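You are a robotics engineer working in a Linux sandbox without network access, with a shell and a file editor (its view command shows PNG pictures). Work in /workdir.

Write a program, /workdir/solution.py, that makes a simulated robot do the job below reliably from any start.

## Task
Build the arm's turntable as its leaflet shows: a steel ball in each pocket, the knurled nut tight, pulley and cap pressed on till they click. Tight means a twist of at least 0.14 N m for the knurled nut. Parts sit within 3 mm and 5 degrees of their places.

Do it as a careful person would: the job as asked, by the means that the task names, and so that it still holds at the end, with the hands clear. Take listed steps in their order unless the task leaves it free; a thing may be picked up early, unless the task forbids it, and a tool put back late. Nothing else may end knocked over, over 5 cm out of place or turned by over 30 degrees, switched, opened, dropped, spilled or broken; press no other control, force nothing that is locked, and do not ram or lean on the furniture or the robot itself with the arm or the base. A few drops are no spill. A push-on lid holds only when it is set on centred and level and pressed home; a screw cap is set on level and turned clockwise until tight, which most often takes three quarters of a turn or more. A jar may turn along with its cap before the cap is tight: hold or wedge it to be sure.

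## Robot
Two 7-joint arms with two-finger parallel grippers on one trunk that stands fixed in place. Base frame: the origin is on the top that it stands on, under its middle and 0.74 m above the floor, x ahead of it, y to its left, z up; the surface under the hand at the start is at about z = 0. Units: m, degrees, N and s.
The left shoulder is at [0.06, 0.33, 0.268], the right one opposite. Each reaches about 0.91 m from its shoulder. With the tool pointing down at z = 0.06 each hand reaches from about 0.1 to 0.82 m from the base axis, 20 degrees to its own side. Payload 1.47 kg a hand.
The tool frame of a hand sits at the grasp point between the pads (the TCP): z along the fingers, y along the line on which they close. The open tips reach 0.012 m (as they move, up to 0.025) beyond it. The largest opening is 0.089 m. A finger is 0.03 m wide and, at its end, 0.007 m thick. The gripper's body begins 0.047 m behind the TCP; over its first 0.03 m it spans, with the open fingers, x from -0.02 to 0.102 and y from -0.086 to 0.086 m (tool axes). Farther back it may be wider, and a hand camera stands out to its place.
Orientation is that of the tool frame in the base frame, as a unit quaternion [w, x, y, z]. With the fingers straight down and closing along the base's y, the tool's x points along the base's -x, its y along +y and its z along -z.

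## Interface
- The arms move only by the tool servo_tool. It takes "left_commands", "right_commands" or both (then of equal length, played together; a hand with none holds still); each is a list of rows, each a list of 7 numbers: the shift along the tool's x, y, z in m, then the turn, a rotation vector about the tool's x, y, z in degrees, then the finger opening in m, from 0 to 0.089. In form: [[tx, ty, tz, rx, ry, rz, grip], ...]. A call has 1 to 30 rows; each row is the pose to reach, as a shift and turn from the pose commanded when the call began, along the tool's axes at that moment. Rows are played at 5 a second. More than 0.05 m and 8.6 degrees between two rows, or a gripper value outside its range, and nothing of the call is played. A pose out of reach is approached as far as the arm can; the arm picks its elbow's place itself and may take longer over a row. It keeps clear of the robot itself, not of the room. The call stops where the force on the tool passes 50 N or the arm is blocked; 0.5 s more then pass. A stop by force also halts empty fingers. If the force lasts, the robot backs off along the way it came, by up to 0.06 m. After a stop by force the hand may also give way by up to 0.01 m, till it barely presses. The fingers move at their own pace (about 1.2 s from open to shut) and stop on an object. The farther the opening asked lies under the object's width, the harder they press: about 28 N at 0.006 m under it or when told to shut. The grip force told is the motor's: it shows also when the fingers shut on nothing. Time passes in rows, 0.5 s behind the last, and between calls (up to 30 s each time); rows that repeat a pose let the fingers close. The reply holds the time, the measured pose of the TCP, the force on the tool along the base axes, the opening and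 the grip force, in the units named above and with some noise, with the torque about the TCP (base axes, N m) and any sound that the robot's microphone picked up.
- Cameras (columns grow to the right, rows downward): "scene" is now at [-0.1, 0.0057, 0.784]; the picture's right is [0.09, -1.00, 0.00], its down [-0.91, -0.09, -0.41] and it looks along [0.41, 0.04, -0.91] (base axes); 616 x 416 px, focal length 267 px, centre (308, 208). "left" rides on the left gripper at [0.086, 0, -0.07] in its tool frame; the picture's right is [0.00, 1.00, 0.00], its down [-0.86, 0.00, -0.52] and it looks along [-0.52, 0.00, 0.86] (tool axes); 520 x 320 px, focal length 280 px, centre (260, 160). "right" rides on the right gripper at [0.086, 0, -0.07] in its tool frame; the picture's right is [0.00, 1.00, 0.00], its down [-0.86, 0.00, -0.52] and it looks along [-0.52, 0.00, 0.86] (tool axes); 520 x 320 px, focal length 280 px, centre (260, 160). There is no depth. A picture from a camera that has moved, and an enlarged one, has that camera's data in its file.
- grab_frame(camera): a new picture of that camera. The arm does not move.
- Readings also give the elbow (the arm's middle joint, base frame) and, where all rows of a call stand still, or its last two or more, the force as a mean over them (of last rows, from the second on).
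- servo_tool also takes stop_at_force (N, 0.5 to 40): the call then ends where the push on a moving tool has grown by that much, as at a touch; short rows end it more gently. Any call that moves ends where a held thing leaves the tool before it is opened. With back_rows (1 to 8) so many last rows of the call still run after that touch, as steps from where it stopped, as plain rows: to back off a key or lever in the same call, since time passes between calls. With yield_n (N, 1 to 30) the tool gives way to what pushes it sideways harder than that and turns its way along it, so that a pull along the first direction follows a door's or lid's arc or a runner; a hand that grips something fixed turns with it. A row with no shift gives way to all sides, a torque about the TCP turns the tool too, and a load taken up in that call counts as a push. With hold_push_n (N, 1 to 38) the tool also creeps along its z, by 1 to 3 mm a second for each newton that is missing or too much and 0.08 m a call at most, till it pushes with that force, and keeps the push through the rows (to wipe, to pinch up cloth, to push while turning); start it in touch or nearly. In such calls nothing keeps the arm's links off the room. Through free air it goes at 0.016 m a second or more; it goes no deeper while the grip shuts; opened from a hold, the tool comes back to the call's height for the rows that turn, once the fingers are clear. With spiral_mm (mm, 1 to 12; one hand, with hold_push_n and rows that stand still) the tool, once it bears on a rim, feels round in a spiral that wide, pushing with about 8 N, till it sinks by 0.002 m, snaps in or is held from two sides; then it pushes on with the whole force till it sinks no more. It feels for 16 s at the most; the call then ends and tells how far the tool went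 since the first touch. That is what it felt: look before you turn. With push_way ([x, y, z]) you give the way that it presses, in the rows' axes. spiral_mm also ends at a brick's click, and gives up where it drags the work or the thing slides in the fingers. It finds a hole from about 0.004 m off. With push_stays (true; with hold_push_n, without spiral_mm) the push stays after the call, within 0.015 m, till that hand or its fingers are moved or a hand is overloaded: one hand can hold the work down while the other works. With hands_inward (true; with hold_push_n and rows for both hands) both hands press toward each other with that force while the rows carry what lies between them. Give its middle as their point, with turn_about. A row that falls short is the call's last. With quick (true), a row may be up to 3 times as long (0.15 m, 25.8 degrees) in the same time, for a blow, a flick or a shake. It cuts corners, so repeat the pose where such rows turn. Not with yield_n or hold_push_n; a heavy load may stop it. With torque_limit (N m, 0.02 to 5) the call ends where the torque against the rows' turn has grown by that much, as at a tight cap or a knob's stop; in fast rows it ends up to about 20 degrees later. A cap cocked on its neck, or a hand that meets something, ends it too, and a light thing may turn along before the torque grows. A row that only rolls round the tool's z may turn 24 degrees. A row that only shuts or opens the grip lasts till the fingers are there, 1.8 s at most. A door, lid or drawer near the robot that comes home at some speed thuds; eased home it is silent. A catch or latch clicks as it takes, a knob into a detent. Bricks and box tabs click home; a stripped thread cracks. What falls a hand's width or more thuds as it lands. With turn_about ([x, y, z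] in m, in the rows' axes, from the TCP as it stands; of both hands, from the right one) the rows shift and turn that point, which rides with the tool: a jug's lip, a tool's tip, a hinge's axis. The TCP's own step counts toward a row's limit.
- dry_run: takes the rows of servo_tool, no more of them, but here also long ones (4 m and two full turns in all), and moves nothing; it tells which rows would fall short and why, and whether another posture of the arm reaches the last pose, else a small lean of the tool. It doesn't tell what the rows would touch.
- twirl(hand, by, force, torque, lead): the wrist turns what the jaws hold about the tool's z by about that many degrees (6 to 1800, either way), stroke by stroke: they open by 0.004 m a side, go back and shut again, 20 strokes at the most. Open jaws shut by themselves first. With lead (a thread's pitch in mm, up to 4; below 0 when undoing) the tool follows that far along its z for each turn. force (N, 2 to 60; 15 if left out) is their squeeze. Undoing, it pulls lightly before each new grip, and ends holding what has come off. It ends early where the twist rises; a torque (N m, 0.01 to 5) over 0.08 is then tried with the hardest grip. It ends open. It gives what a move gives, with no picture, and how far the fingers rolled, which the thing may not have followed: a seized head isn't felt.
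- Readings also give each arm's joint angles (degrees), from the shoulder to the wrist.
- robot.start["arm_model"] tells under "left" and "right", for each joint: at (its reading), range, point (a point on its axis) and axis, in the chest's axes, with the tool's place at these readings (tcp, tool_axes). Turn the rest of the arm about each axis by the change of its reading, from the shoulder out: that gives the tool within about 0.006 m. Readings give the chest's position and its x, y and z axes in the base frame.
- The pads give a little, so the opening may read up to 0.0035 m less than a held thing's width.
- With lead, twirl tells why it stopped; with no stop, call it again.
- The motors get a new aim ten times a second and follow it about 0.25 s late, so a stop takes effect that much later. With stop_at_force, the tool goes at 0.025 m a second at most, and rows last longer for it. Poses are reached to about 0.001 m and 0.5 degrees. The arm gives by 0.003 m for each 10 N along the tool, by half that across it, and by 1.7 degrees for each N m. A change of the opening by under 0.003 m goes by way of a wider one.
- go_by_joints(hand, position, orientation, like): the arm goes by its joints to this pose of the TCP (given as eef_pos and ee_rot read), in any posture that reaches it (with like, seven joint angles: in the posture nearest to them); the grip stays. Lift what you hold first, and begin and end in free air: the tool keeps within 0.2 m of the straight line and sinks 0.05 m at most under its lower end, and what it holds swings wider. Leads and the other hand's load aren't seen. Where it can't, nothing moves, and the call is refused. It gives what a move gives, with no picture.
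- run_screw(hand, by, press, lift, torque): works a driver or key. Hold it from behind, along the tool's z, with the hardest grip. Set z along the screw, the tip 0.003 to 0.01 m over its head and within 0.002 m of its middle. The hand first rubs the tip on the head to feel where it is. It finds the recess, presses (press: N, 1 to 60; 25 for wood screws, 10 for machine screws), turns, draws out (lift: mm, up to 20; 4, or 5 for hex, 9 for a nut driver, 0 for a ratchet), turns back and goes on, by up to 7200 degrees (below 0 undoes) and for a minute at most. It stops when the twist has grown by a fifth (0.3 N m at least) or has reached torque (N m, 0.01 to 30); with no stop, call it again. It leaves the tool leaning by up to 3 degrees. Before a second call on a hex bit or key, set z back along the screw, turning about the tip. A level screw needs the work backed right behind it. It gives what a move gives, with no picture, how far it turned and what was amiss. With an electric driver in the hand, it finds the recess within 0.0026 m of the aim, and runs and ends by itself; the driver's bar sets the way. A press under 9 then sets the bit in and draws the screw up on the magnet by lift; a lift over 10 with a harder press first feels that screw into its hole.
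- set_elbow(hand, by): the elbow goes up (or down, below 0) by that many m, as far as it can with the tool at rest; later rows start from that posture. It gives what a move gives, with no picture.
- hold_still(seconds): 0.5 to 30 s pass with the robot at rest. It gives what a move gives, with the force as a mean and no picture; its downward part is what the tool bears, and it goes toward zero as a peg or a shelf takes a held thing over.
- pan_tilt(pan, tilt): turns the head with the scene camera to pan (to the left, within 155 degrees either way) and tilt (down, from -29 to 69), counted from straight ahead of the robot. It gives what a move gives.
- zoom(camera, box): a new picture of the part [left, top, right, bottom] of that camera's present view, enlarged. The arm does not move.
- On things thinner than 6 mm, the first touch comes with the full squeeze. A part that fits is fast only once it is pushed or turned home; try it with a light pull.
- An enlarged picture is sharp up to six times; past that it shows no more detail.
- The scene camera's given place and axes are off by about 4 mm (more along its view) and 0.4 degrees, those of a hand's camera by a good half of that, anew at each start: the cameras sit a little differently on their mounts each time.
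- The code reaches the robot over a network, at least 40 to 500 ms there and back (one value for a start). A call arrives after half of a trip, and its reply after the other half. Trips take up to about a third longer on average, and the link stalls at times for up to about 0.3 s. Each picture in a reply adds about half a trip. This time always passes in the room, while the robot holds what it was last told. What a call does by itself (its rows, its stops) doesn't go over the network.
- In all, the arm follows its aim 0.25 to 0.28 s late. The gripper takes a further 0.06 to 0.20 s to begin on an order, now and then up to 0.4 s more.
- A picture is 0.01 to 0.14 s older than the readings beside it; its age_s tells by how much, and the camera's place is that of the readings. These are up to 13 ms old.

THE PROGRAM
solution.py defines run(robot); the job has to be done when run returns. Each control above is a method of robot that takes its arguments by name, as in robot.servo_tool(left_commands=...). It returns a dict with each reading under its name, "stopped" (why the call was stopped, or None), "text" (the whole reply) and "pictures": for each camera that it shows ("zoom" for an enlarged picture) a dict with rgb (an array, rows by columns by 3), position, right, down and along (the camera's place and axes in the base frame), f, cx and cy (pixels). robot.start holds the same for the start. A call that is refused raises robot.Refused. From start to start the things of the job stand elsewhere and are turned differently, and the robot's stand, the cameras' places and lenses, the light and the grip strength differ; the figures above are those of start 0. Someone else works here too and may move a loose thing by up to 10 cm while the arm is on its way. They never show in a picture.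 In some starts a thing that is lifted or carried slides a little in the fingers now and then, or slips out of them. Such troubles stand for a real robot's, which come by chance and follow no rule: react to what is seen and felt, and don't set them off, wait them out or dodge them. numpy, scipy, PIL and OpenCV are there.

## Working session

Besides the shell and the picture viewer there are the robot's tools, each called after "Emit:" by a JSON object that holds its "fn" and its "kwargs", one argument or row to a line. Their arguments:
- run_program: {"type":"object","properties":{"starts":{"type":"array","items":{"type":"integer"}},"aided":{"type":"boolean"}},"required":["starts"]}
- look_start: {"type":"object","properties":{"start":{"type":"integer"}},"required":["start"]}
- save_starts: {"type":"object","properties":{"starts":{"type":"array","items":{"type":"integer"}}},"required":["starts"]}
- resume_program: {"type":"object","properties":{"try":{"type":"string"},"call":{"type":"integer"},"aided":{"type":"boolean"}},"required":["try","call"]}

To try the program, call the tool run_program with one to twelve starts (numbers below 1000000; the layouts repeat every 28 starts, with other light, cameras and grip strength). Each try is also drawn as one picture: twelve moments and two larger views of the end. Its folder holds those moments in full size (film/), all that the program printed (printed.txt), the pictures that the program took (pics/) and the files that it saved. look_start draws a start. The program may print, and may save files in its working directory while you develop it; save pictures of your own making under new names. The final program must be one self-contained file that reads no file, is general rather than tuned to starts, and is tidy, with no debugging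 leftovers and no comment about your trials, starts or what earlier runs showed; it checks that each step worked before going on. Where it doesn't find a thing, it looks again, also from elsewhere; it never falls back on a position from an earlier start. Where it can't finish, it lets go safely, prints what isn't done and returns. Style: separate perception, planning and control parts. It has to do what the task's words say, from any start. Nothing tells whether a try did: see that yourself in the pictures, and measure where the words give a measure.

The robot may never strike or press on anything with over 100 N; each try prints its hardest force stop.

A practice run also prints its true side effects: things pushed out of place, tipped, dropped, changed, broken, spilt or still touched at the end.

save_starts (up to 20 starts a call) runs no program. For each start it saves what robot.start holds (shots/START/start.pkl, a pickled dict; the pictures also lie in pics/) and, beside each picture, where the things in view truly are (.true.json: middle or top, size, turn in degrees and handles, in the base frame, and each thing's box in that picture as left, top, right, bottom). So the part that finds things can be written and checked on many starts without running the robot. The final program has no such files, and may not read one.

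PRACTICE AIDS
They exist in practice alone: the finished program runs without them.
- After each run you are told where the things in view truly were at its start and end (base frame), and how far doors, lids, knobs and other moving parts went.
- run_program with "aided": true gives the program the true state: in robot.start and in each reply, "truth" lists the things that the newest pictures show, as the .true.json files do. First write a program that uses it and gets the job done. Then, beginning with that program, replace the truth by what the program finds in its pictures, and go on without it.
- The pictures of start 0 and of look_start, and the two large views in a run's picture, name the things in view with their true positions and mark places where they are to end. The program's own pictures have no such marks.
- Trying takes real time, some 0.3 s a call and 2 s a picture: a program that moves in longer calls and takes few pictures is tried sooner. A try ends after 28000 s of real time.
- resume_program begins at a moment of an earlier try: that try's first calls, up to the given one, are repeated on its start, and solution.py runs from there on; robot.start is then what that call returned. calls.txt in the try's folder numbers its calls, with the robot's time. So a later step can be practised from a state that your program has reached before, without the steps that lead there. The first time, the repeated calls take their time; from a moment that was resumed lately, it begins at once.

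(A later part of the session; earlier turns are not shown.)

```bash
cd /workdir && cat src/30_perception.py
```

```text
# ---------------------------------------------------------------- perception

GREY_FROM_WOOD = np.array([-0.10, 0.19])   # step in (log R/G, log B/G) from the table's wood to neutral grey
HUES = {'red': (-27, 16, 0.25), 'orange': (-55, -28, 0.38), 'yellow': (-90, -58, 0.38),
        'blue': (110, 155, 0.38), 'green': (185, 235, 0.13)}   # range of hue, least strength


def log_colour(rgb):
    return np.log(rgb.astype(np.float32) + 6)


def chroma(logs):
    return logs[..., ::2] - logs[..., 1:2]


def commonest_chroma(rgb):
    """The tint of the table, in a picture that is mostly of the table."""
    logs = log_colour(cv2.blur(rgb, (5, 5))[::3, ::3]).reshape(-1, 3)
    tints = chroma(logs)
    tints = tints[(logs[:, 1] > np.log(70)) & (tints[:, 0] - tints[:, 1] > 0.36)]
    centre = np.median(tints, 0)
    for width in (0.15, 0.08, 0.04, 0.04):
        centre = np.average(tints, 0, 1e-9 + np.exp(-0.5 * (norm(tints - centre) / width) ** 2))
    return centre


def colour_maps(rgb, wood):
    """For each colour name, how far each pixel is of that colour (0 to 1); also its 'light', 'warmth' and 'edge'."""
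    logs = log_colour(cv2.GaussianBlur(rgb, (0, 0), 0.7))
    tint = chroma(logs) - (wood + GREY_FROM_WOOD).astype(np.float32)
    strength, hue = norm(tint), np.degrees(np.arctan2(tint[..., 1], tint[..., 0]))
    greyness = 1 + tint @ GREY_FROM_WOOD / (GREY_FROM_WOOD @ GREY_FROM_WOOD)
    maps = {}
    for name, (low, high, least) in HUES.items():
        beside = abs((hue - (low + high) / 2 + 180) % 360 - 180) - (high - low) / 2
        maps[name] = ramp(beside, 4, -4) * ramp(strength, least, 1.45 * least)
    woody = ramp(norm(tint + GREY_FROM_WOOD), 0.15, 0.1)
    lit = logs[..., 1][woody > 0.9]
    maps['light'] = logs[..., 1] - (np.percentile(lit, 60) if lit.size > 0.05 * woody.size else np.log(150))
    maps['dark'] = ramp(maps['light'], -0.55, -0.8) * ramp(strength, 0.4, 0.28)
    maps['pale'] = ramp(maps['light'], -0.75, -0.5) * ramp(greyness, 0.42, 0.66) * ramp(strength, 0.24, 0.16)
    maps['wood'] = woody * ramp(maps['light'], -1.1, -0.8)
    maps['table'] = np.maximum(maps['wood'], maps['green'])
    maps['warmth'] = tint[..., 0] - tint[..., 1]
    slope = np.hypot(*np.gradient(maps['light']))
    maps['edge'] = slope / (slope + 0.02) - cv2.GaussianBlur(slope / (slope + 0.02), (0, 0), 3)
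    return {name: values.astype(np.float32) for name, values in maps.items()}


class View:
    """A picture, the pose that it was taken from, and the pixels that the robot does not hide."""

    def __init__(self, picture, wood):
        self.rgb = np.ascontiguousarray(picture['rgb'], np.uint8)
        self.focal, self.centre = picture['f'], np.array([picture['cx'], picture['cy']]) - 0.5
        axes = np.array([picture['right'], picture['down'], picture['along']]).T
        self.told = self.pose = Pose(np.array(picture['position']), from_rotvec(to_rotvec(axes)))
        self.clear = np.ones(self.rgb.shape[:2], np.float32)
        self.logs = cv2.GaussianBlur(log_colour(self.rgb), (0, 0), 0.8)
        self.colours = colour_maps(self.rgb, wood)

    def project(self, points, pose=None):
        local = (pose or self.pose).local(points)
        return self.centre + self.focal * local[..., :2] / np.maximum(local[..., 2:], 1e-3)

    def pixel_size(self, point):
        return self.pose.local(point)[2] / self.focal

    def without(self, solids):
        """This view with convex solids masked out, each given by its corner points."""
        view = copy(self)
        view.clear = self.clear.copy()
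        for corners in solids:
            ahead = corners[self.pose.local(corners)[:, 2] > 0.01]
            if len(ahead):
                cv2.fillConvexPoly(view.clear, cv2.convexHull(self.project(ahead).astype(np.int32)), 0.0)
        return view

    def against_anything(self, part):
        """This view with all that lacks a part's main colour counted as the table."""
        view = copy(self)
        view.colours = {**self.colours, 'table': 1 - self.colours[part.colour]}
        return view

    @staticmethod
    def sample(image, pixels):
        """Values of an image at pixels (rows, columns, 2); 0 outside it."""
        return cv2.remap(image, pixels.astype(np.float32), None, cv2.INTER_LINEAR)

    def sees(self, points):
        return self.sample(self.clear, self.project(np.reshape(points, (1, -1, 3))))[0] > 0.99

    def colour_map(self, colour):
        return 1 - self.colours[colour[4:]] if colour.startswith('not ') else self.colours[colour]

    def mean(self, colour, points):
        """The mean of a colour map over those of the points that show."""
        pixels = self.project(np.reshape(points, (1, -1, 3)))
        clear = self.sample(self.clear, pixels)
        return float(np.sum(self.sample(self.colour_map(colour), pixels) * clear) / max(clear.sum(), 1))


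@dataclass(eq=False)
class Thing:
    """A part found lying somewhere, and what has been tried on it."""
    part: Part
    foot: np.ndarray
    score: float = 1.0
    axis: np.ndarray = field(default_factory=UP.copy)
    stray: bool = False      # it has fallen, and does not stand upright on the table
    examined: bool = False   # it is known how it lies
    doubts: int = 0
    tried_yaws: list = field(default_factory=list)
    tried_arms: list = field(default_factory=list)

    @property
    def belief(self):
        return self.score - 0.12 * self.doubts

    @property
    def middle(self):
        return self.foot + self.part.height / 2 * self.axis


class Overhead:
    """A square grid over the table on which a view is seen as from straight above."""

    def __init__(self, view, centre, half, step=None):
        self.view = view
        self.step = step or max(0.001, 0.8 * view.pixel_size(centre), half / 250)
        ticks = np.arange(-half, half, self.step)
        self.points = centre + np.stack(np.meshgrid(ticks, ticks, [0.0], indexing='ij'), -1)[:, :, 0]
        self.pixels = {}

    def image(self, source, height):
        if height not in self.pixels:
            self.pixels[height] = self.view.project(self.points + height * UP)
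        return self.view.sample(source, self.pixels[height])

    def ring_mean(self, colour, ring):
        """The mean of a colour map over a ring round each grid point, and the share of the ring that shows."""
        inner, outer, height = mm(*ring)
        reach = int(outer / self.step) + 1
        radii = np.hypot(*np.mgrid[-reach:reach + 1, -reach:reach + 1])
        kernel = ramp(radii - inner / self.step, -0.5, 0.5) * ramp(outer / self.step - radii, -0.5, 0.5)
        kernel = (kernel / kernel.sum()).astype(np.float32)
        total, seen = (cv2.filter2D(self.image(image, height), -1, kernel, borderType=cv2.BORDER_CONSTANT)
                       for image in (self.view.colour_map(colour) * self.view.clear, self.view.clear))
        return total / np.maximum(seen, 0.05), seen

    def likeness(self, part):
        """How much each grid point looks like the foot of a part (0 to 1)."""
        score = 1.0
        for colour, ring in part.patches:
            mean, shown = self.ring_mean(colour, ring)
            plenty = ramp(mean, 0.55, 0.9) if colour.startswith('not ') else ramp(mean, 0.35, 0.75)
            score = score * (0.8 * plenty + 0.2 * np.clip(mean, 0, 1)) * ramp(shown, 0.4, 0.85 - 4 * part.radius)
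        if part.contrast:
            lighter, darker, by = part.contrast
            excess = self.ring_mean('light', lighter)[0] - self.ring_mean('light', darker)[0] - by
            score = score * (0.9 * ramp(excess, -0.12, 0.05) + 0.1 * ramp(excess, 0, 0.6))
        return score.astype(np.float32)

    def peaks(self, part, score, least, spacing):
        """Things at the grid points whose score is the highest within a spacing, the best first."""
        smooth = cv2.GaussianBlur(score, (0, 0), max(0.6, min(spacing / 9, 0.001) / self.step))
        highest = ndimage.maximum_filter(smooth, 2 * int(spacing / self.step) + 1)
        things = [Thing(part, self.points[i, j].copy(), float(score[i, j]))
                  for i, j in np.argwhere((smooth >= highest) & (score > least))]
        return sorted(things, key=lambda thing: -thing.score)

    def lumpiness(self, part):
        """How much more of a part's colour there is at each grid point than round it, however the part may lie."""
        radius, _ = 1000 * part.body[0]
        (inside, shown), (outside, _) = (self.ring_mean(part.colour, (radius * inner, radius * outer, 0))
                                         for inner, outer in ((0, 1), (1.3, 1.7)))
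        return ((inside - outside) * ramp(shown, 0.2, 0.6)).astype(np.float32)


def detect(view, centre, half, parts):
    """The parts that a view shows standing in a square round centre, at its height."""
    overhead, things = Overhead(view, centre, half + max(part.radius for part in parts) + 0.01), []
    peaks = [peak for part in parts for peak in overhead.peaks(part, overhead.likeness(part), 0.55, part.radius)]
    for peak in sorted(peaks, key=lambda thing: -thing.score - 10 * thing.part.radius):
        if all(apart(peak.foot, other.foot) > 0.75 * (peak.part.radius + other.part.radius) for other in things):
            things.append(peak)
    return [thing for thing in things if np.all(abs(thing.foot - centre) <= half)]


def detect_at_any_height(views, centre, part):
    """The places near a centre, at whatever height, where several views agree on a part; the likeliest first."""
    views, step = [view.against_anything(part) for view in views], max(0.001, part.radius / 25)
    heights, scores = np.arange(-0.008, 0.11, 0.004), []
    for height in heights:
        overheads = [Overhead(view, at_height(centre, height), 0.09 + 2 * part.radius, step) for view in views]
        scores.append(np.mean([overhead.likeness(part) for overhead in overheads], 0))
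    scores, things = ndimage.gaussian_filter(np.array(scores), 0.7), []
    peaks = (scores >= ndimage.maximum_filter(scores, (9, 13, 13))) & (scores > 0.45)
    for peak in np.argwhere(peaks):
        low, high = np.maximum(peak - (4, 6, 6), 0), peak + (5, 7, 7)
        around = scores[tuple(map(slice, low, high))]
        level, row, column = low + ndimage.center_of_mass(np.maximum(around - 0.75 * scores[tuple(peak)], 0))
        foot = at_height(overheads[0].points[0, 0], heights[0]) + (step * row, step * column, 0.004 * level)
        things.append(Thing(part, foot, float(scores[tuple(peak)])))
    return sorted(things, key=lambda thing: -thing.score)


def on_tray(view, thing):
    return view.mean('green', thing.foot + circle(thing.part.radius + 0.006, TRAY_TOP, round_angles(24))) > 0.4


def seen_higher(eye, thing, height):
    """The foot that a thing has if it looks the same from a camera, but stands at another height."""
    sight = eye - thing.foot - thing.part.height * (0.5 if thing.part is BALL else 0.8) * UP
    return thing.foot + (height - thing.foot[2]) * sight / sight[2]


def height_on_tray(part, measured):
    """The likeliest height of a part's foot on the tray: only the washer lies anyhow across its rings."""
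    if part is WASHER:
        return float(np.clip(measured, TRAY_TOP, TRAY_RING.height))
    return TRAY_RING.height if measured > TRAY_RING.height and part is not BALL else TRAY_TOP


class Outline:
    """The edges of a part at a guessed pose, and how sharp the picture is across each of their points."""

    def __init__(self, view, part, pose, reach):
        eye = pose.local(view.pose.position)
        if part is BALL:
            pose = self.facing(pose.place([0, 0, part.radius]), view.pose.position, part.radius)
        angles = round_angles(96)
        rings = [(radius, np.where(circle(1, 0, angles) @ eye > radius, near, far)) for radius, far, near in part.edges]
        self.points, beside = (pose.place(np.concatenate([circle(radius, z, angles + step) for radius, z in rings]))
                               for step in (0, 1e-3))
        self.pixels = view.project(self.points)
        self.across = unit(view.project(beside) - self.pixels)[:, ::-1] * [1, -1]
        self.pixel = view.pixel_size(pose.position)
        self.offsets = np.arange(-int(2.4 * reach / self.pixel) - 12, int(2.4 * reach / self.pixel) + 13) / 2
        lines = self.pixels[:, None] + self.across[:, None] * self.offsets[:, None]
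        self.shown = ndimage.minimum_filter1d(view.sample(view.clear, lines), 9, axis=1) > 0.99
        profile = np.atleast_3d(view.sample(0.5 * view.colours[part.hue] if part.hue else view.logs, lines))
        self.change = 2 * norm(ndimage.gaussian_filter1d(profile, 1.5, axis=1, order=1))

    @staticmethod
    def facing(centre, eye, radius):
        """The pose in which a ball's equator is its outline."""
        sight = unit(eye - centre)
        side = unit(np.cross([1.0, 0.0, 0.0], sight))
        return Pose(centre - radius * sight, np.stack([np.cross(side, sight), side, sight], 1))

    def sharpness(self):
        """Edge strength (0 to 1) along each line across the outline, less that of the surroundings."""
        strength = self.change / (self.change + 0.04)
        narrow, wide = (ndimage.gaussian_filter1d(strength, max(2 * width / self.pixel, least), axis=1)
                        for width, least in ((0.0002, 0.7), (0.001, 6)))
        return (narrow - wide) * self.shown

    def strongest(self):
        """The points that show a clear edge nearby: their places, the edges' pixels, and the ways across."""
        change = self.change * self.shown * np.exp(-0.5 * (self.offsets / 3) ** 2)
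        rows, best = np.arange(len(change)), change[:, 1:-1].argmax(1) + 1
        before, peak, after = (self.change[rows, best + k] for k in (-1, 0, 1))
        offset = self.offsets[best] + np.clip((before - after) / (2 * (before - 2 * peak + after) - 1e-9), -1, 1) / 2
        clear = self.shown[rows, best] & (change[rows, best] > 0.5 * np.median(peak))
        return self.points[clear], (self.pixels + self.across * offset[:, None])[clear], self.across[clear]


def fit(view, part, pose, reach):
    """Slide a part's outline sideways onto the picture's edges: the best pose, and its support (0 to about 1)."""
    def gains(points, across, ways):
        return np.stack([dot(view.project(points + 1e-4 * way) - view.project(points), across) / 1e-4 for way in ways])

    for span in (reach, reach / 2, max(reach / 8, 0.0004)):
        outline = Outline(view, part, pose, max(span, 0.002))
        ticks = np.linspace(-span, span, 31)
        shifts = np.stack(np.meshgrid(ticks, ticks), -1).reshape(-1, 2)
        columns = 2 * (shifts @ gains(outline.points, outline.across, pose.axes.T[:2]) - outline.offsets[0])
        rows = np.broadcast_to(np.arange(len(outline.points)), columns.shape)
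        scores = view.sample(outline.sharpness().astype(np.float32), np.stack([columns, rows], -1)).sum(1)
        pose = pose.shifted(pose.axes[:, :2] @ shifts[scores.argmax()])
    shown = outline.shown[:, len(outline.offsets) // 2]
    support = float(4 * scores.max() / max(shown.sum(), 0.4 * len(shown)))
    if part.hue and support > 0.3:
        points, pixels, across = Outline(view, part, pose, 0.001).strongest()
        outward = unit(pose.local(points) * [1, 1, 0]) @ pose.axes.T
        slopes = gains(points, across, [*pose.axes.T[:2], outward]) / 1000
        misses = dot(pixels - view.project(points), across)
        solved = least_squares(lambda x: np.append(x @ slopes - misses, x), np.zeros(3), loss='soft_l1', f_scale=0.5)
        pose = pose.shifted(pose.axes[:, :2] @ solved.x[:2] / 1000)
    return pose, support


def fit_at_any_distance(view, part, pose):
    """As fit, for a camera whose place is known only roughly."""
    sight = unit(pose.position - view.pose.position)
    fits = [fit(view, part, pose.shifted(depth * sight), 0.014) for depth in np.linspace(-0.015, 0.015, 11)]
    return max(fits, key=lambda result: result[1])


def tray_studs(view, centre, half):
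    """The rings and pegs of the tray round a centre, which differ from it by their outlines alone."""
    overhead, studs = Overhead(view, centre, half, 0.0005), []
    for part, least_green in ((TRAY_RING, 0.12), (TRAY_PEG, 0.9)):
        green = overhead.ring_mean('green', (0, 5, 1000 * part.body[0, 1]))[0] > least_green
        score = green * sum(overhead.ring_mean('edge', (radius - 0.3, radius + 0.3, top))[0]
                            for radius, top, _ in 1000 * part.edges)
        for hint in overhead.peaks(part, score, 0.13, 0.006):
            pose, support = fit(view, part, Pose(hint.foot), 0.002)
            if support > part.crisp and all(apart(pose.position, stud.foot) > 0.02 for stud in studs):
                studs.append(Thing(part, pose.position))
    return studs


def height_on_spindle(views, part, centre):
    """The height at which a part shows on the spindle, or None."""
    heights = np.arange(part.seat, max(BASE.height, part.seat + 0.008) + 0.001, 0.002)
    supports = [np.mean([fit(view, part, Pose(at_height(centre, height)), 0.001)[1] for view in views])
                for height in heights]
    return heights[np.argmax(supports)] if max(supports) > part.crisp * (2 if part.hue else 1) else None


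class Silhouette:
    """Compares a view with the widest cylinder of a part in many poses at once, by its edges and its colour."""

    def __init__(self, view, part):
        self.view, self.colour = view, view.colours[part.colour]
        dx, dy = (cv2.Sobel(view.logs, -1, *order, scale=1 / 8) for order in ((1, 0), (0, 1)))
        self.edges = np.dstack([dot(dy, dy) - dot(dx, dx), -2 * dot(dx, dy)])   # their directions, as doubled angles
        self.edges /= (dot(dx, dx) + dot(dy, dy) + 0.001)[..., None]
        radius, end, angles = part.edges[0, 0], part.waist - part.boss, round_angles(20) + np.pi / 20
        rings = [(ring, end, angles) for ring, height, _ in part.edges if height < part.waist + end + 0.001]
        rings.append((radius, -end, angles[:10]))
        sides = np.array(list(product((radius, -radius), [0], (-0.6 * end, 0, 0.6 * end))))
        self.points = np.vstack([circle(*ring) for ring in rings] + [sides])
        self.steps = np.vstack([circle(ring * np.pi / 10, 0, at + np.pi / 2) for ring, _, at in rings]
                               + [np.tile(0.67 * end * UP, (len(sides), 1))])
        self.face = circle(np.mean(part.patches[0][1][:2]) / 1000, end, angles)
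        self.wall, self.wall_area = circle(radius, 0, angles[2:8]), 4 * end / (np.pi * radius) * (part is not BEARING)
        margin = 0.001 + 0.06 * radius
        self.halo = circle(radius + margin, np.repeat([-1, 1], 10) * (end + margin), angles)

    def evidence(self, centres, axes, blur):
        """For the edges, the colour inside and the colour outside: what each pose gains, and the share that shows."""
        view, sight = self.view, unit(self.view.pose.position - centres)
        axes = axes * np.where(dot(axes, sight) < 0, -1, 1)[:, None]
        side = unit(np.cross(sight, axes))
        frames = np.stack([side, np.cross(axes, side), axes], 1)
        sigma = max(0.5, blur / view.pixel_size(centres[0]))
        edges, colour = (cv2.GaussianBlur(image, (0, 0), sigma) for image in (self.edges, self.colour))
        rim, ahead, inside, halo = (view.project(centres[:, None] + points @ frames) for points in (
            self.points, self.points + 0.01 * self.steps, np.vstack([self.face, self.wall]), self.halo))
        u, v = np.moveaxis(unit(ahead - rim), -1, 0)
        agreement = dot(view.sample(edges, rim), np.stack([u * u - v * v, 2 * u * v], -1)) * np.hypot(1, sigma / 2)
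        facing = dot(axes, sight)[:, None] + 1e-6
        areas = np.hstack([area.repeat(len(points), 1) / len(points) for area, points in (
            (facing, self.face), (self.wall_area * np.sqrt(abs(1 - facing ** 2)), self.wall))])
        terms = []
        for values, pixels, weights in ((agreement, rim, norm(ahead - rim)),
                                        (view.sample(colour, inside), inside, areas),
                                        (view.sample(colour, halo), halo, np.ones(halo.shape[:2]))):
            shares = weights * view.sample(view.clear, pixels) / weights.sum(1, keepdims=True)
            terms.append((dot(values, shares), shares.sum(1)))
        return np.moveaxis(terms, 1, 0)


def locate(views, part, near):
    """A part that lies anyhow with its waist near a point; only a high score says that it really is there."""
    silhouettes, random = [Silhouette(view, part) for view in views], np.random.default_rng(0)
    axes = np.vstack([UP, circle(0.5, 0.87, round_angles(4)), circle(1, 0, round_angles(10)[:5])])
    best = np.hstack([np.tile(near, (len(axes), 1)), axes])[:, None].repeat(5, 1)   # a few poses bred from each axis
    spread = np.repeat([0.002 + 0.15 * part.radius, 0.25], 3)
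    for scale in np.geomspace(1, 0.05, 18):
        poses = np.hstack([best, best.repeat(9, 1) + scale * spread * random.normal(size=(len(axes), 45, 6))])
        poses[..., 3:] = unit(poses[..., 3:])
        centres, directions = np.hsplit(poses.reshape(-1, 6), 2)
        gains, shown = np.mean([one.evidence(centres, directions, scale * spread[0] / 2) for one in silhouettes], 0)
        edges, inside, outside = gains / np.maximum(shown, 0.4)
        scores = 0.7 * edges + 0.3 * (inside - outside)
        best = np.take_along_axis(poses, np.argsort(-scores.reshape(len(axes), -1))[:, :5, None], 1)
    winner = scores.argmax()
    axis = top_end(views, part, centres[winner], directions[winner])
    axis = UP * np.sign(axis[2]) if abs(axis[2]) > 0.993 else axis
    score = min(edges[winner] / 0.6, inside[winner] / 0.85 + 2 * max(edges[winner] - 0.65, 0))
    return Thing(part, centres[winner] - part.waist * axis, float(score), axis, stray=True)


def top_end(views, part, waist, axis):
    """The axis, pointing to the part's top: the post of the nut, the magnet of the cap, else the upper end."""
    def evidence(way):
        top = waist + (part.height - part.waist) * way
        spot = Pose(top, tilting_to(way)).place(circle(0.002, 0, round_angles(8)))
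        return sum(ramp(unit(view.pose.position - top) @ way, 0.1, 0.4) * (0.6 - view.mean(part.colour, spot))
                   for view in views if view.sees(spot).all())

    return max((axis, -axis), key=evidence if part in (NUT, CAP) else lambda way: way[2])


def lumps(views, part, centre, half, heights):
    """The points in a box at which the views agree on a lump of a part's colour, the plainest first."""
    step, reach = max(0.002, part.radius / 10), half + 1.7 * part.radius
    levels = [[Overhead(view, at_height(centre, height), reach, step) for view in views] for height in heights]
    scores = np.array([np.mean([overhead.lumpiness(part) for overhead in level], 0) for level in levels])
    scores = ndimage.gaussian_filter(scores, 0.7)
    peaks = np.argwhere((scores >= ndimage.maximum_filter(scores, (7, 11, 11))) & (scores > 0.08))
    points = [levels[level][0].points[i, j] for level, i, j in sorted(peaks, key=lambda peak: -scores[tuple(peak)])]
    return [point for point in points if np.all(abs(point - centre)[:2] <= half)]


def triangulate(part, sightings, guess):
    """The foot of a part from (camera position, fitted foot) pairs, held weakly to a guessed height."""
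    lift = 0.5 * part.height * UP
    matrix, vector = 1e-3 * np.outer(UP, UP), 1e-3 * (guess[2] + lift[2]) * UP
    for eye, foot in sightings:
        sight = unit(foot + lift - eye)
        square = np.eye(3) - np.outer(sight, sight)
        matrix, vector = matrix + square, vector + square @ eye
    return np.linalg.solve(matrix, vector) - lift


def calibrate(views, feet):
    """From views of the base's white ring: the camera's mounting error, the base's foot, and the misfit in pixels."""
    edges = [Outline(view, BASE, Pose(foot), 0.001).strongest() for view, foot in zip(views, feet)]

    def misfits(x):
        error = Pose(x[:3], from_rotvec(x[3:6]))
        return np.concatenate([dot(view.project(points - foot + x[6:], view.told @ error) - pixels, across)
                               for view, foot, (points, pixels, across) in zip(views, feet, edges)])

    def with_priors(x):
        return np.concatenate([misfits(x), x[:3] / 0.003, x[3:6] / 0.006, x[8:] / 0.003])

    start = np.concatenate([np.zeros(6), np.mean(feet, 0)])
    x = least_squares(with_priors, least_squares(with_priors, start, x_scale=1e-3).x,
                      loss='soft_l1', f_scale=0.5, x_scale=1e-3).x
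    return Pose(x[:3], from_rotvec(x[3:6])), x[6:], float(np.median(abs(misfits(x))))


def pocket_angles(view, foot, earlier, filled):
    """The directions of the cage's pockets, each the nearest to an earlier one."""
    offsets = np.linspace(-np.pi, np.pi, 18, endpoint=False) / POCKETS
    heights = np.where(filled, 0.028, 0.0215)
    points = circle(np.linspace(0.045, 0.059, 8)[:, None, None], heights[:, None], earlier[:, None] + offsets)
    pixels = view.project(foot + points.reshape(-1, len(offsets), 3))
    clear, warmth = view.sample(view.clear, pixels) + 1e-9, view.sample(view.colours['warmth'], pixels)
    gap = ramp(warmth / np.percentile(warmth[clear >= clear.mean()], 70), 0.6, 0.3)
    wave = np.sum(clear * (gap - np.average(gap, weights=clear)) * np.exp(1j * POCKETS * offsets))
    return earlier + np.angle(wave) / POCKETS


def holds_ball(view, pocket):
    """Whether a pocket shows a ball, which is lighter than the cage round it; None where the view does not tell."""
    facing = Outline.facing(pocket + BALL.radius * UP, view.pose.position, BALL.radius)
    face = facing.place(circle(np.array([[0.002], [0.0045], [0.007]]), BALL.radius, round_angles(16)))
    excess = view.mean('light', face) - view.mean('light', pocket + circle(0.0135, CAGE.body[0, 1], round_angles(24)))
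    if view.sees(face).mean() < 0.8 or abs(excess) < 0.11:
        return None
    return excess > 0 and view.mean('not orange', face) > 0.5


def backdrop_front(view, rows):
    """For each y, the x at which a leaflet stands; else a limit for the wall, or a near one where that is hidden."""
    xs = np.arange(0.44, 0.85, 0.004)
    pixels = view.project(np.stack(np.meshgrid(xs, rows, [0.0]), -1)[:, :, 0])
    hidden = view.sample(view.clear, pixels) < 0.5
    paper, covered, blue = (view.sample(view.colour_map(colour), pixels) for colour in ('pale', 'not wood', 'blue'))

    def beyond(values, count):
        return ndimage.uniform_filter1d(values, count, axis=1, origin=-(count // 2), mode='nearest')

    begins = (paper > 0.5) & (beyond(np.maximum(covered, hidden), 24) > 0.85) & (beyond(blue, 6) < 0.4) & ~hidden
    feet = xs[begins.argmax(1)][begins[:, xs < 0.62].any(1)]
    wall = 0.18 + (np.median(feet) if len(feet) else 0.5)
    begins |= (hidden & (xs > wall - 0.15)) | (xs > wall)
    return ndimage.median_filter(ndimage.grey_opening(xs[begins.argmax(1)], 3), 7)
```

```bash
cd /workdir && sed -n 1,300p src/40_planning.py
```

```text
# ---------------------------------------------------------------- planning

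CAMERA_MOUNT = Pose(np.array([0.0857, 0.0, -0.0695]),
                    Rotation.from_euler('YZ', [-31.13, 90], degrees=True).as_matrix())
WIDEST = 0.089
FINGER_CORNER = 0.014
HOVER, STANDOFF = 0.11, 0.04
PITCH_RANGE = (-55, 30)   # within which the gripper's body clears the table
YAWS = np.arange(0, 360, 15)
BACKDROP_ROWS = np.arange(-1.2, 1.2, 0.02)
BACKDROP_LEAN = np.radians(30)
ROBOT_CYLINDERS = np.array([   # x, y, radius, top: the mast and the arms' columns
    (0.0, 0.0, 0.05, 0.06), (0.05, 0.0, 0.032, 0.11), (-0.01, 0.0, 0.035, 0.25), (-0.045, 0.0, 0.04, 0.5),
    (-0.085, 0.0, 0.045, 0.85), (0.06, 0.33, 0.07, 0.03), (0.06, -0.33, 0.07, 0.03),
    (0.06, 0.33, 0.06, 0.34), (0.06, -0.33, 0.06, 0.34)])
MAST_CYLINDERS = ROBOT_CYLINDERS[:5]


class Kinematics:
    """Forward and closed-form inverse kinematics of one arm; angles in radians."""

    def __init__(self, model, chest):
        self.axes = unit(model['axis'])
        self.points = np.array(model['point']) + chest
        self.low, self.high = np.radians(model['range']).T
        turns, shifts = self.links(-np.radians(model['at']))
        self.axes = turned(turns, self.axes)
        self.points = turned(turns, self.points) + shifts
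        told = Pose(np.array(model['tcp']) + chest, from_rotvec(to_rotvec(np.array(model['tool_axes']).T)))
        self.tool = Pose(shifts[6], turns[6]) @ told
        self.shoulder = self.points[1]

    def links(self, q):
        """Turn (..., 7, 3, 3) and shift (..., 7, 3) of each link from its zero place."""
        turn, shift, turns, shifts = np.eye(3), np.zeros(3), [], []
        for i in range(7):
            joint = rotation(self.axes[i], q[..., i])
            shift = shift + turned(turn, self.points[i] - joint @ self.points[i])
            turn = turn @ joint
            turns.append(turn)
            shifts.append(shift)
        return np.stack(turns, -3), np.stack(shifts, -2)

    def forward(self, q):
        turns, shifts = self.links(q)
        return Pose(shifts[6], turns[6]) @ self.tool

    def joints(self, q):
        """The places (..., 4, 3) of the shoulder, the elbow and the two wrist joints."""
        turns, shifts = self.links(q)
        return (turned(turns, self.points) + shifts)[..., [1, 3, 4, 6], :]

    def inverse(self, pose):
        """All postures (n, 7) that reach a pose, sampled along the last joint."""
        a, shoulder, elbow, wrist = self.axes, self.shoulder, self.points[3], self.points[4]
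        q7 = np.tile(np.arange(self.low[6], self.high[6], np.radians(3)), 4)
        swing_side = np.repeat([1, -1, 1, -1], len(q7) // 4)
        lift_side = np.repeat([1, 1, -1, -1], len(q7) // 4)
        hand = pose @ self.tool.inverse()
        link6 = hand.axes @ rotation(a[6], -q7)
        reach = hand.place(self.points[6]) + link6 @ (wrist - self.points[6]) - shoulder
        upper, fore = shoulder - elbow, wrist - elbow
        bend = (upper @ upper + fore @ fore - dot(reach, reach)) / (2 * norm(upper) * norm(fore))
        q4 = angle_about(a[3], fore, upper) % (2 * np.pi) - np.arccos(np.clip(bend, -1, 1))
        joint4 = rotation(a[3], q4)
        line, straight = unit(reach), unit(joint4 @ fore - upper)
        pivot = unit(np.cross(straight, line))
        aim = rotation(pivot, angle_about(pivot, straight, line))
        axis5, axis6 = turned(aim, joint4 @ a[4]), link6 @ a[5]
        fixed = dot(line, axis5) * dot(line, axis6)
        cosine, sine = dot(axis5, axis6) - fixed, dot(np.cross(line, axis5), axis6)
        lean = -fixed / np.maximum(np.hypot(cosine, sine), 1e-9)
        link3 = rotation(line, np.arctan2(sine, cosine) + swing_side * np.arccos(np.clip(lean, -1, 1))) @ aim
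        axis2 = unit(np.cross(a[0], link3 @ a[2])) * lift_side[:, None]
        q1 = angle_about(a[0], a[1], axis2)
        q2 = angle_about(axis2, rotation(a[0], q1) @ a[2], link3 @ a[2])
        q3 = angle_about(link3 @ a[2], axis2, link3 @ a[1])
        link4 = link3 @ joint4
        q5 = angle_about(link4 @ a[4], link4 @ a[5], axis6)
        q6 = angle_about(axis6, link4 @ a[4], link6 @ a[4])
        q = np.stack([q1, q2, q3, q4, q5, q6, q7], -1)
        return q[(abs(bend) < 1) & (abs(lean) < 1) & np.all((q > self.low) & (q < self.high), -1)]

    def posture(self, pose, near):
        """The easiest posture for a pose, with the elbow up and the wrist not flipped, and its cost; inf if none."""
        q = self.inverse(pose)
        q = q[(abs(q[:, 2]) < 1.9) & (abs(q[:, 4]) < 1.9) & (q[:, 5] > 0.05)]
        if not len(q):
            return None, np.inf
        joints = self.joints(q)
        swing = dot(joints[:, 1] - self.shoulder, unit(np.cross(UP, joints[:, 3] - self.shoulder)))
        cost = 0.3 * (q[:, 2] ** 2 + q[:, 4] ** 2) + 20 * swing ** 2 + 0.25 * abs(q - near).max(1)
        cost += np.sum(ramp(np.minimum(q - self.low, self.high - q), 0.3, 0.0) ** 2, 1) * 3
        links = joints[:, :-1] + np.linspace(0, 1, 6)[:, None, None, None] * np.diff(joints, axis=1)
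        cost += 3 * ramp(q[:, 3], 0.7, 0.2) + 10 * ramp(cylinder_gap(links, MAST_CYLINDERS).min((0, 2)), 0.12, 0.05)
        gripper = pose.place([[0.0, 0.0, 0.0], [0.05, 0.0, -0.06], [0.0, 0.0, -0.2]])
        cost += 6 * ramp(apart(gripper, self.shoulder * [1, -1, 1]).min(), 0.23, 0.17)
        return q[cost.argmin()], float(cost.min())

    def resting(self, place, near):
        """The posture that has the hand upright at a place, with its last joint in the middle of its range."""
        return self.posture(Pose(place, hand_axes(self.bearing(place) + 180)), near)[0]

    def bearing(self, point):
        """The direction from the shoulder to a point, in degrees."""
        return np.degrees(np.arctan2(*(point - self.shoulder)[1::-1]))


def fingertip(opening):
    """How far the fingertips, which swing on their links, reach beyond the TCP."""
    return np.sqrt(0.055 ** 2 - (opening / 2 - 0.009035) ** 2) - 0.02974


def hand_boxes(opening):
    """The gripper as (corner, opposite corner, spacing of test points, comfortable gap), in the tool frame."""
    y, z = opening / 2, fingertip(opening)
    finger = [((-0.015, y, z - 0.012), (0.015, y + 0.007, z), 0.004, 0.004),
              ((-0.016, y, z - 0.04), (0.016, y + 0.007, z - 0.012), 0.009, 0.006),
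              ((-0.009, y + 0.007, z - 0.04), (0.009, y + 0.014, z - 0.006), 0.008, 0.004),
              ((-0.012, y + 0.002, z - 0.045), (0.012, y + 0.028, z - 0.032), 0.012, 0.008),
              ((-0.012, y + 0.002, z - 0.065), (0.012, y + 0.05, z - 0.045), 0.012, 0.012)]
    return [(np.multiply(low, (1, side, 1)), np.multiply(high, (1, side, 1)), spacing, gap)
            for side in (1, -1) for low, high, spacing, gap in finger] + [
        (np.array([-0.02, -0.086, -0.077]), np.array([0.102, 0.086, -0.047]), 0.016, 0.015),
        (np.array([-0.04, -0.04, -0.25]), np.array([0.04, 0.04, -0.1]), 0.04, 0.03)]


@lru_cache(maxsize=32)
def hand_points(opening):
    """Test points on the gripper, each with the gap that is comfortable for it."""
    rows = []
    for low, high, spacing, gap in hand_boxes(opening):
        ticks = (np.linspace(a, b, int(np.ceil(abs(b - a) / spacing)) + 1) for a, b in zip(low, high))
        rows += [(*point, gap) for point in product(*ticks)]
    return np.array(rows)


def part_solids(part, pose, margin=0.001):
    """The corner points of each cylinder of a part."""
    return [pose.place(circle(radius + margin, np.array([[0], [top + margin]]), round_angles(20)).reshape(-1, 3))
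            for radius, top in part.body]


def thing_cylinders(things):
    """The cylinders (x, y, radius, top) that enclose upright things."""
    return [(*thing.foot[:2], radius, thing.foot[2] + top) for thing in things for radius, top in thing.part.body]


def cylinder_gap(points, cylinders):
    """Distance from each point to the nearest of upright cylinders (x, y, radius, top); below 0 inside one."""
    beside = np.hypot(points[..., :1] - cylinders[:, 0], points[..., 1:2] - cylinders[:, 1]) - cylinders[:, 2]
    above = points[..., 2:] - cylinders[:, 3]
    return np.where((beside > 0) & (above > 0), np.hypot(beside, above), np.maximum(beside, above)).min(-1)


@dataclass
class Obstacles:
    """Upright cylinders, the table, and the backdrop that leans back from a line on the table."""
    cylinders: np.ndarray
    front: np.ndarray

    def crowding(self, pose, points):
        """0 where the test points have room at a pose, 1 where one touches, more where it is inside something."""
        places, comfort = pose.place(points[:, :3]), points[:, 3]
        near = self.cylinders[apart(self.cylinders, pose.position) < self.cylinders[:, 2] + 0.2]
        gaps = places[:, 2] + 0.002
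        if len(near):
            gaps = np.minimum(gaps, cylinder_gap(places, near))
        front = np.interp(places[:, 1], BACKDROP_ROWS, ndimage.minimum_filter1d(self.front, 3))
        behind = (front - places[:, 0]) * np.cos(BACKDROP_LEAN) + places[:, 2] * np.sin(BACKDROP_LEAN)
        behind = np.minimum(behind, self.front.max() - places[:, 0])
        return max(0.0, np.max(1 - gaps / comfort), np.max(1 - behind / np.maximum(2 * comfort, 0.015)))


@dataclass(frozen=True, eq=False)
class Grip:
    """How a part sits in a hand: the hand's pitch for setting it down, and the part's middle in the tool frame."""
    part: Part
    pitch: float
    middle: np.ndarray
    lean: np.ndarray = field(default_factory=UP.copy)   # the part's axis at that pitch, with the hand at yaw 0
    endwise: bool = False                               # the pads bear on its ends

    @property
    def width(self):
        return self.part.height if self.endwise else self.part.width

    def hand(self, foot, yaw):
        """The pose of the hand that has the part resting on a place."""
        axes = hand_axes(yaw, self.pitch)
        return Pose(foot + self.part.depth(self.lean) * UP - axes @ self.middle, axes)

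    def held(self, hand):
        """The pose of the part in a hand."""
        axes = hand.axes @ hand_axes(0, self.pitch).T @ tilting_to(self.lean)
        return Pose(hand.place(self.middle) - self.part.height / 2 * axes[:, 2], axes)

    def seen_at(self, foot, hand):
        """This grip with the part where it was seen to be."""
        return replace(self, middle=hand.local(foot + self.part.height / 2 * self.held(hand).axes[:, 2]))

    def points(self):
        """Test points on the hand and on what it holds."""
        radii, heights = self.part.body[0, :, None, None] * [[[0.3], [0.65], [1], [1]], [[0], [0], [0], [1]]]
        rims = self.held(Pose(np.zeros(3))).place(circle(radii, heights, round_angles(24)).reshape(-1, 3))
        return np.vstack([hand_points(self.width), np.column_stack([rims, np.full(len(rims), 0.012)])])


def middle_in_hand(width, pitch, along, below):
    """A part's middle in the tool frame, if the line of the fingertips passes so far below it, that far off centre."""
    return np.array([along, 0.0, fingertip(width)]) + below * hand_axes(0, pitch)[2]


def corner_drop(pitch, along):
    """How much lower a corner of the fingertips is than a point on their line."""
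    return abs(np.sin(np.radians(pitch))) * (FINGER_CORNER - np.sign(pitch) * along)


def grips(part):
    """Ways to grip a part, with their costs: upright, off centre, or pitched with a corner of the fingers."""
    ways = [(0, 0.0, 0.0), (0, 0.008, 0.5), (0, -0.008, 0.5)]
    corner = FINGER_CORNER if part is WASHER else 0.008
    ways += [(side * pitch, side * corner, cost)
             for pitch, cost in ((12, 0.9), (21, 1.4), (30, 2.2)) for side in (1, -1)]
    for pitch, along, cost in ways:
        tips = max(part.tips, corner_drop(pitch, along) + max(part.tips - 0.002, 0))
        yield Grip(part, pitch, middle_in_hand(part.width, pitch, along, part.height / 2 - tips)), cost


def plain_grasps(thing):
    """Hand pose, cost, yaw and grip of each way to take a thing that is more or less upright."""
    frame = Pose(thing.foot, tilting_to(thing.axis))
    for (grip, cost), yaw in product(grips(thing.part), YAWS):
        yield frame @ grip.hand(np.zeros(3), yaw), cost + 2 * needs_fresh_grip(thing, grip), yaw, grip


def righting_grasps(thing):
    """The same for a thing on its side or upside down: to pitch it until it tips the right way, or just to move it."""
    part, tilt, depth = thing.part, tilt_of(thing.axis), thing.part.depth(thing.axis)
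    turn = min(tilt - 35, 70)
    yaws = YAWS if tilt > 179 else np.degrees(np.arctan2(*thing.axis[1::-1])) + 90 * np.arange(4)
    for yaw, pitch, change, along, tips in product(yaws, (-45, -30, -15, 0, 15, 30), (-turn, turn, 0),
                                                   (0, 0.008, -0.008), (0.003, 0.007)):
        axes, endwise = hand_axes(yaw, pitch), change == 0
        lean = hand_axes(0, pitch + change) @ axes.T @ thing.axis
        below = min(depth - max(tips, corner_drop(pitch, along) + 0.002), 0.008)
        grip = Grip(part, pitch + change, None, lean, endwise)
        grip = replace(grip, middle=middle_in_hand(grip.width, pitch, along, below))
        serves = abs(lean[1]) > 0.95 if endwise else tilt_of(lean) < tilt - turn + 1
        if serves and below > 0 and PITCH_RANGE[0] - 1 < grip.pitch < PITCH_RANGE[1] + 1:
            if grip.hand(np.zeros(3), 0).place(hand_points(grip.width)[:, :3])[:, 2].min() > -0.004:
                cost = 5 * endwise + abs(pitch) / 20 + 60 * abs(along) + ramp(below, 0.005, 0)
                yield Pose(thing.middle - axes @ grip.middle, axes), cost, yaw, grip


def needs_fresh_grip(thing, grip):
    """The nut has to turn about the tool's axis, and the thin washer has to lie level and deep between the pads."""
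    if thing.part is NUT:
        return bool(grip.pitch or norm(grip.middle[:2]) > 0.0025)
    return thing.part is WASHER and bool(grip.pitch or thing.foot[2] > 0)


def approach_opening(grip):
    return grip.width + (0.006 if grip.part is WASHER else 0.01)


@dataclass
class Choice:
    """A pose of a hand that is on offer, its test points, and what the planner found out about it."""
    pose: Pose
    points: np.ndarray
    cost: float
    yaw: float = 0.0
    grip: Grip = None
    crowding: float = None
    posture: np.ndarray = None


def best_choice(kinematics, joints, choices, obstacles, approached=False):
    """The best choice in reach by room and posture, or None. If it is approached, the posture is for hovering."""
    queue = sorted((choice.cost, number, choice) for number, choice in enumerate(choices))
    while queue:
        _, number, choice = heappop(queue)
        if choice.posture is not None:
            return choice
        if choice.crowding is None:
            choice.crowding = obstacles.crowding(choice.pose, choice.points)
            choice.cost += 3 * choice.crowding ** 2 + 6 * (choice.crowding > 1)
        elif approached and any(obstacles.crowding(choice.pose.backed(by), choice.points) > 0.8
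                                for by in (STANDOFF, HOVER)):
            continue
        else:
            choice.posture, effort = kinematics.posture(choice.pose, joints)
            if approached and effort < np.inf:
                choice.posture, effort_behind = kinematics.posture(choice.pose.backed(HOVER), joints)
                effort = max(effort, effort_behind)
            choice.cost += effort
        if choice.cost < 30:
```

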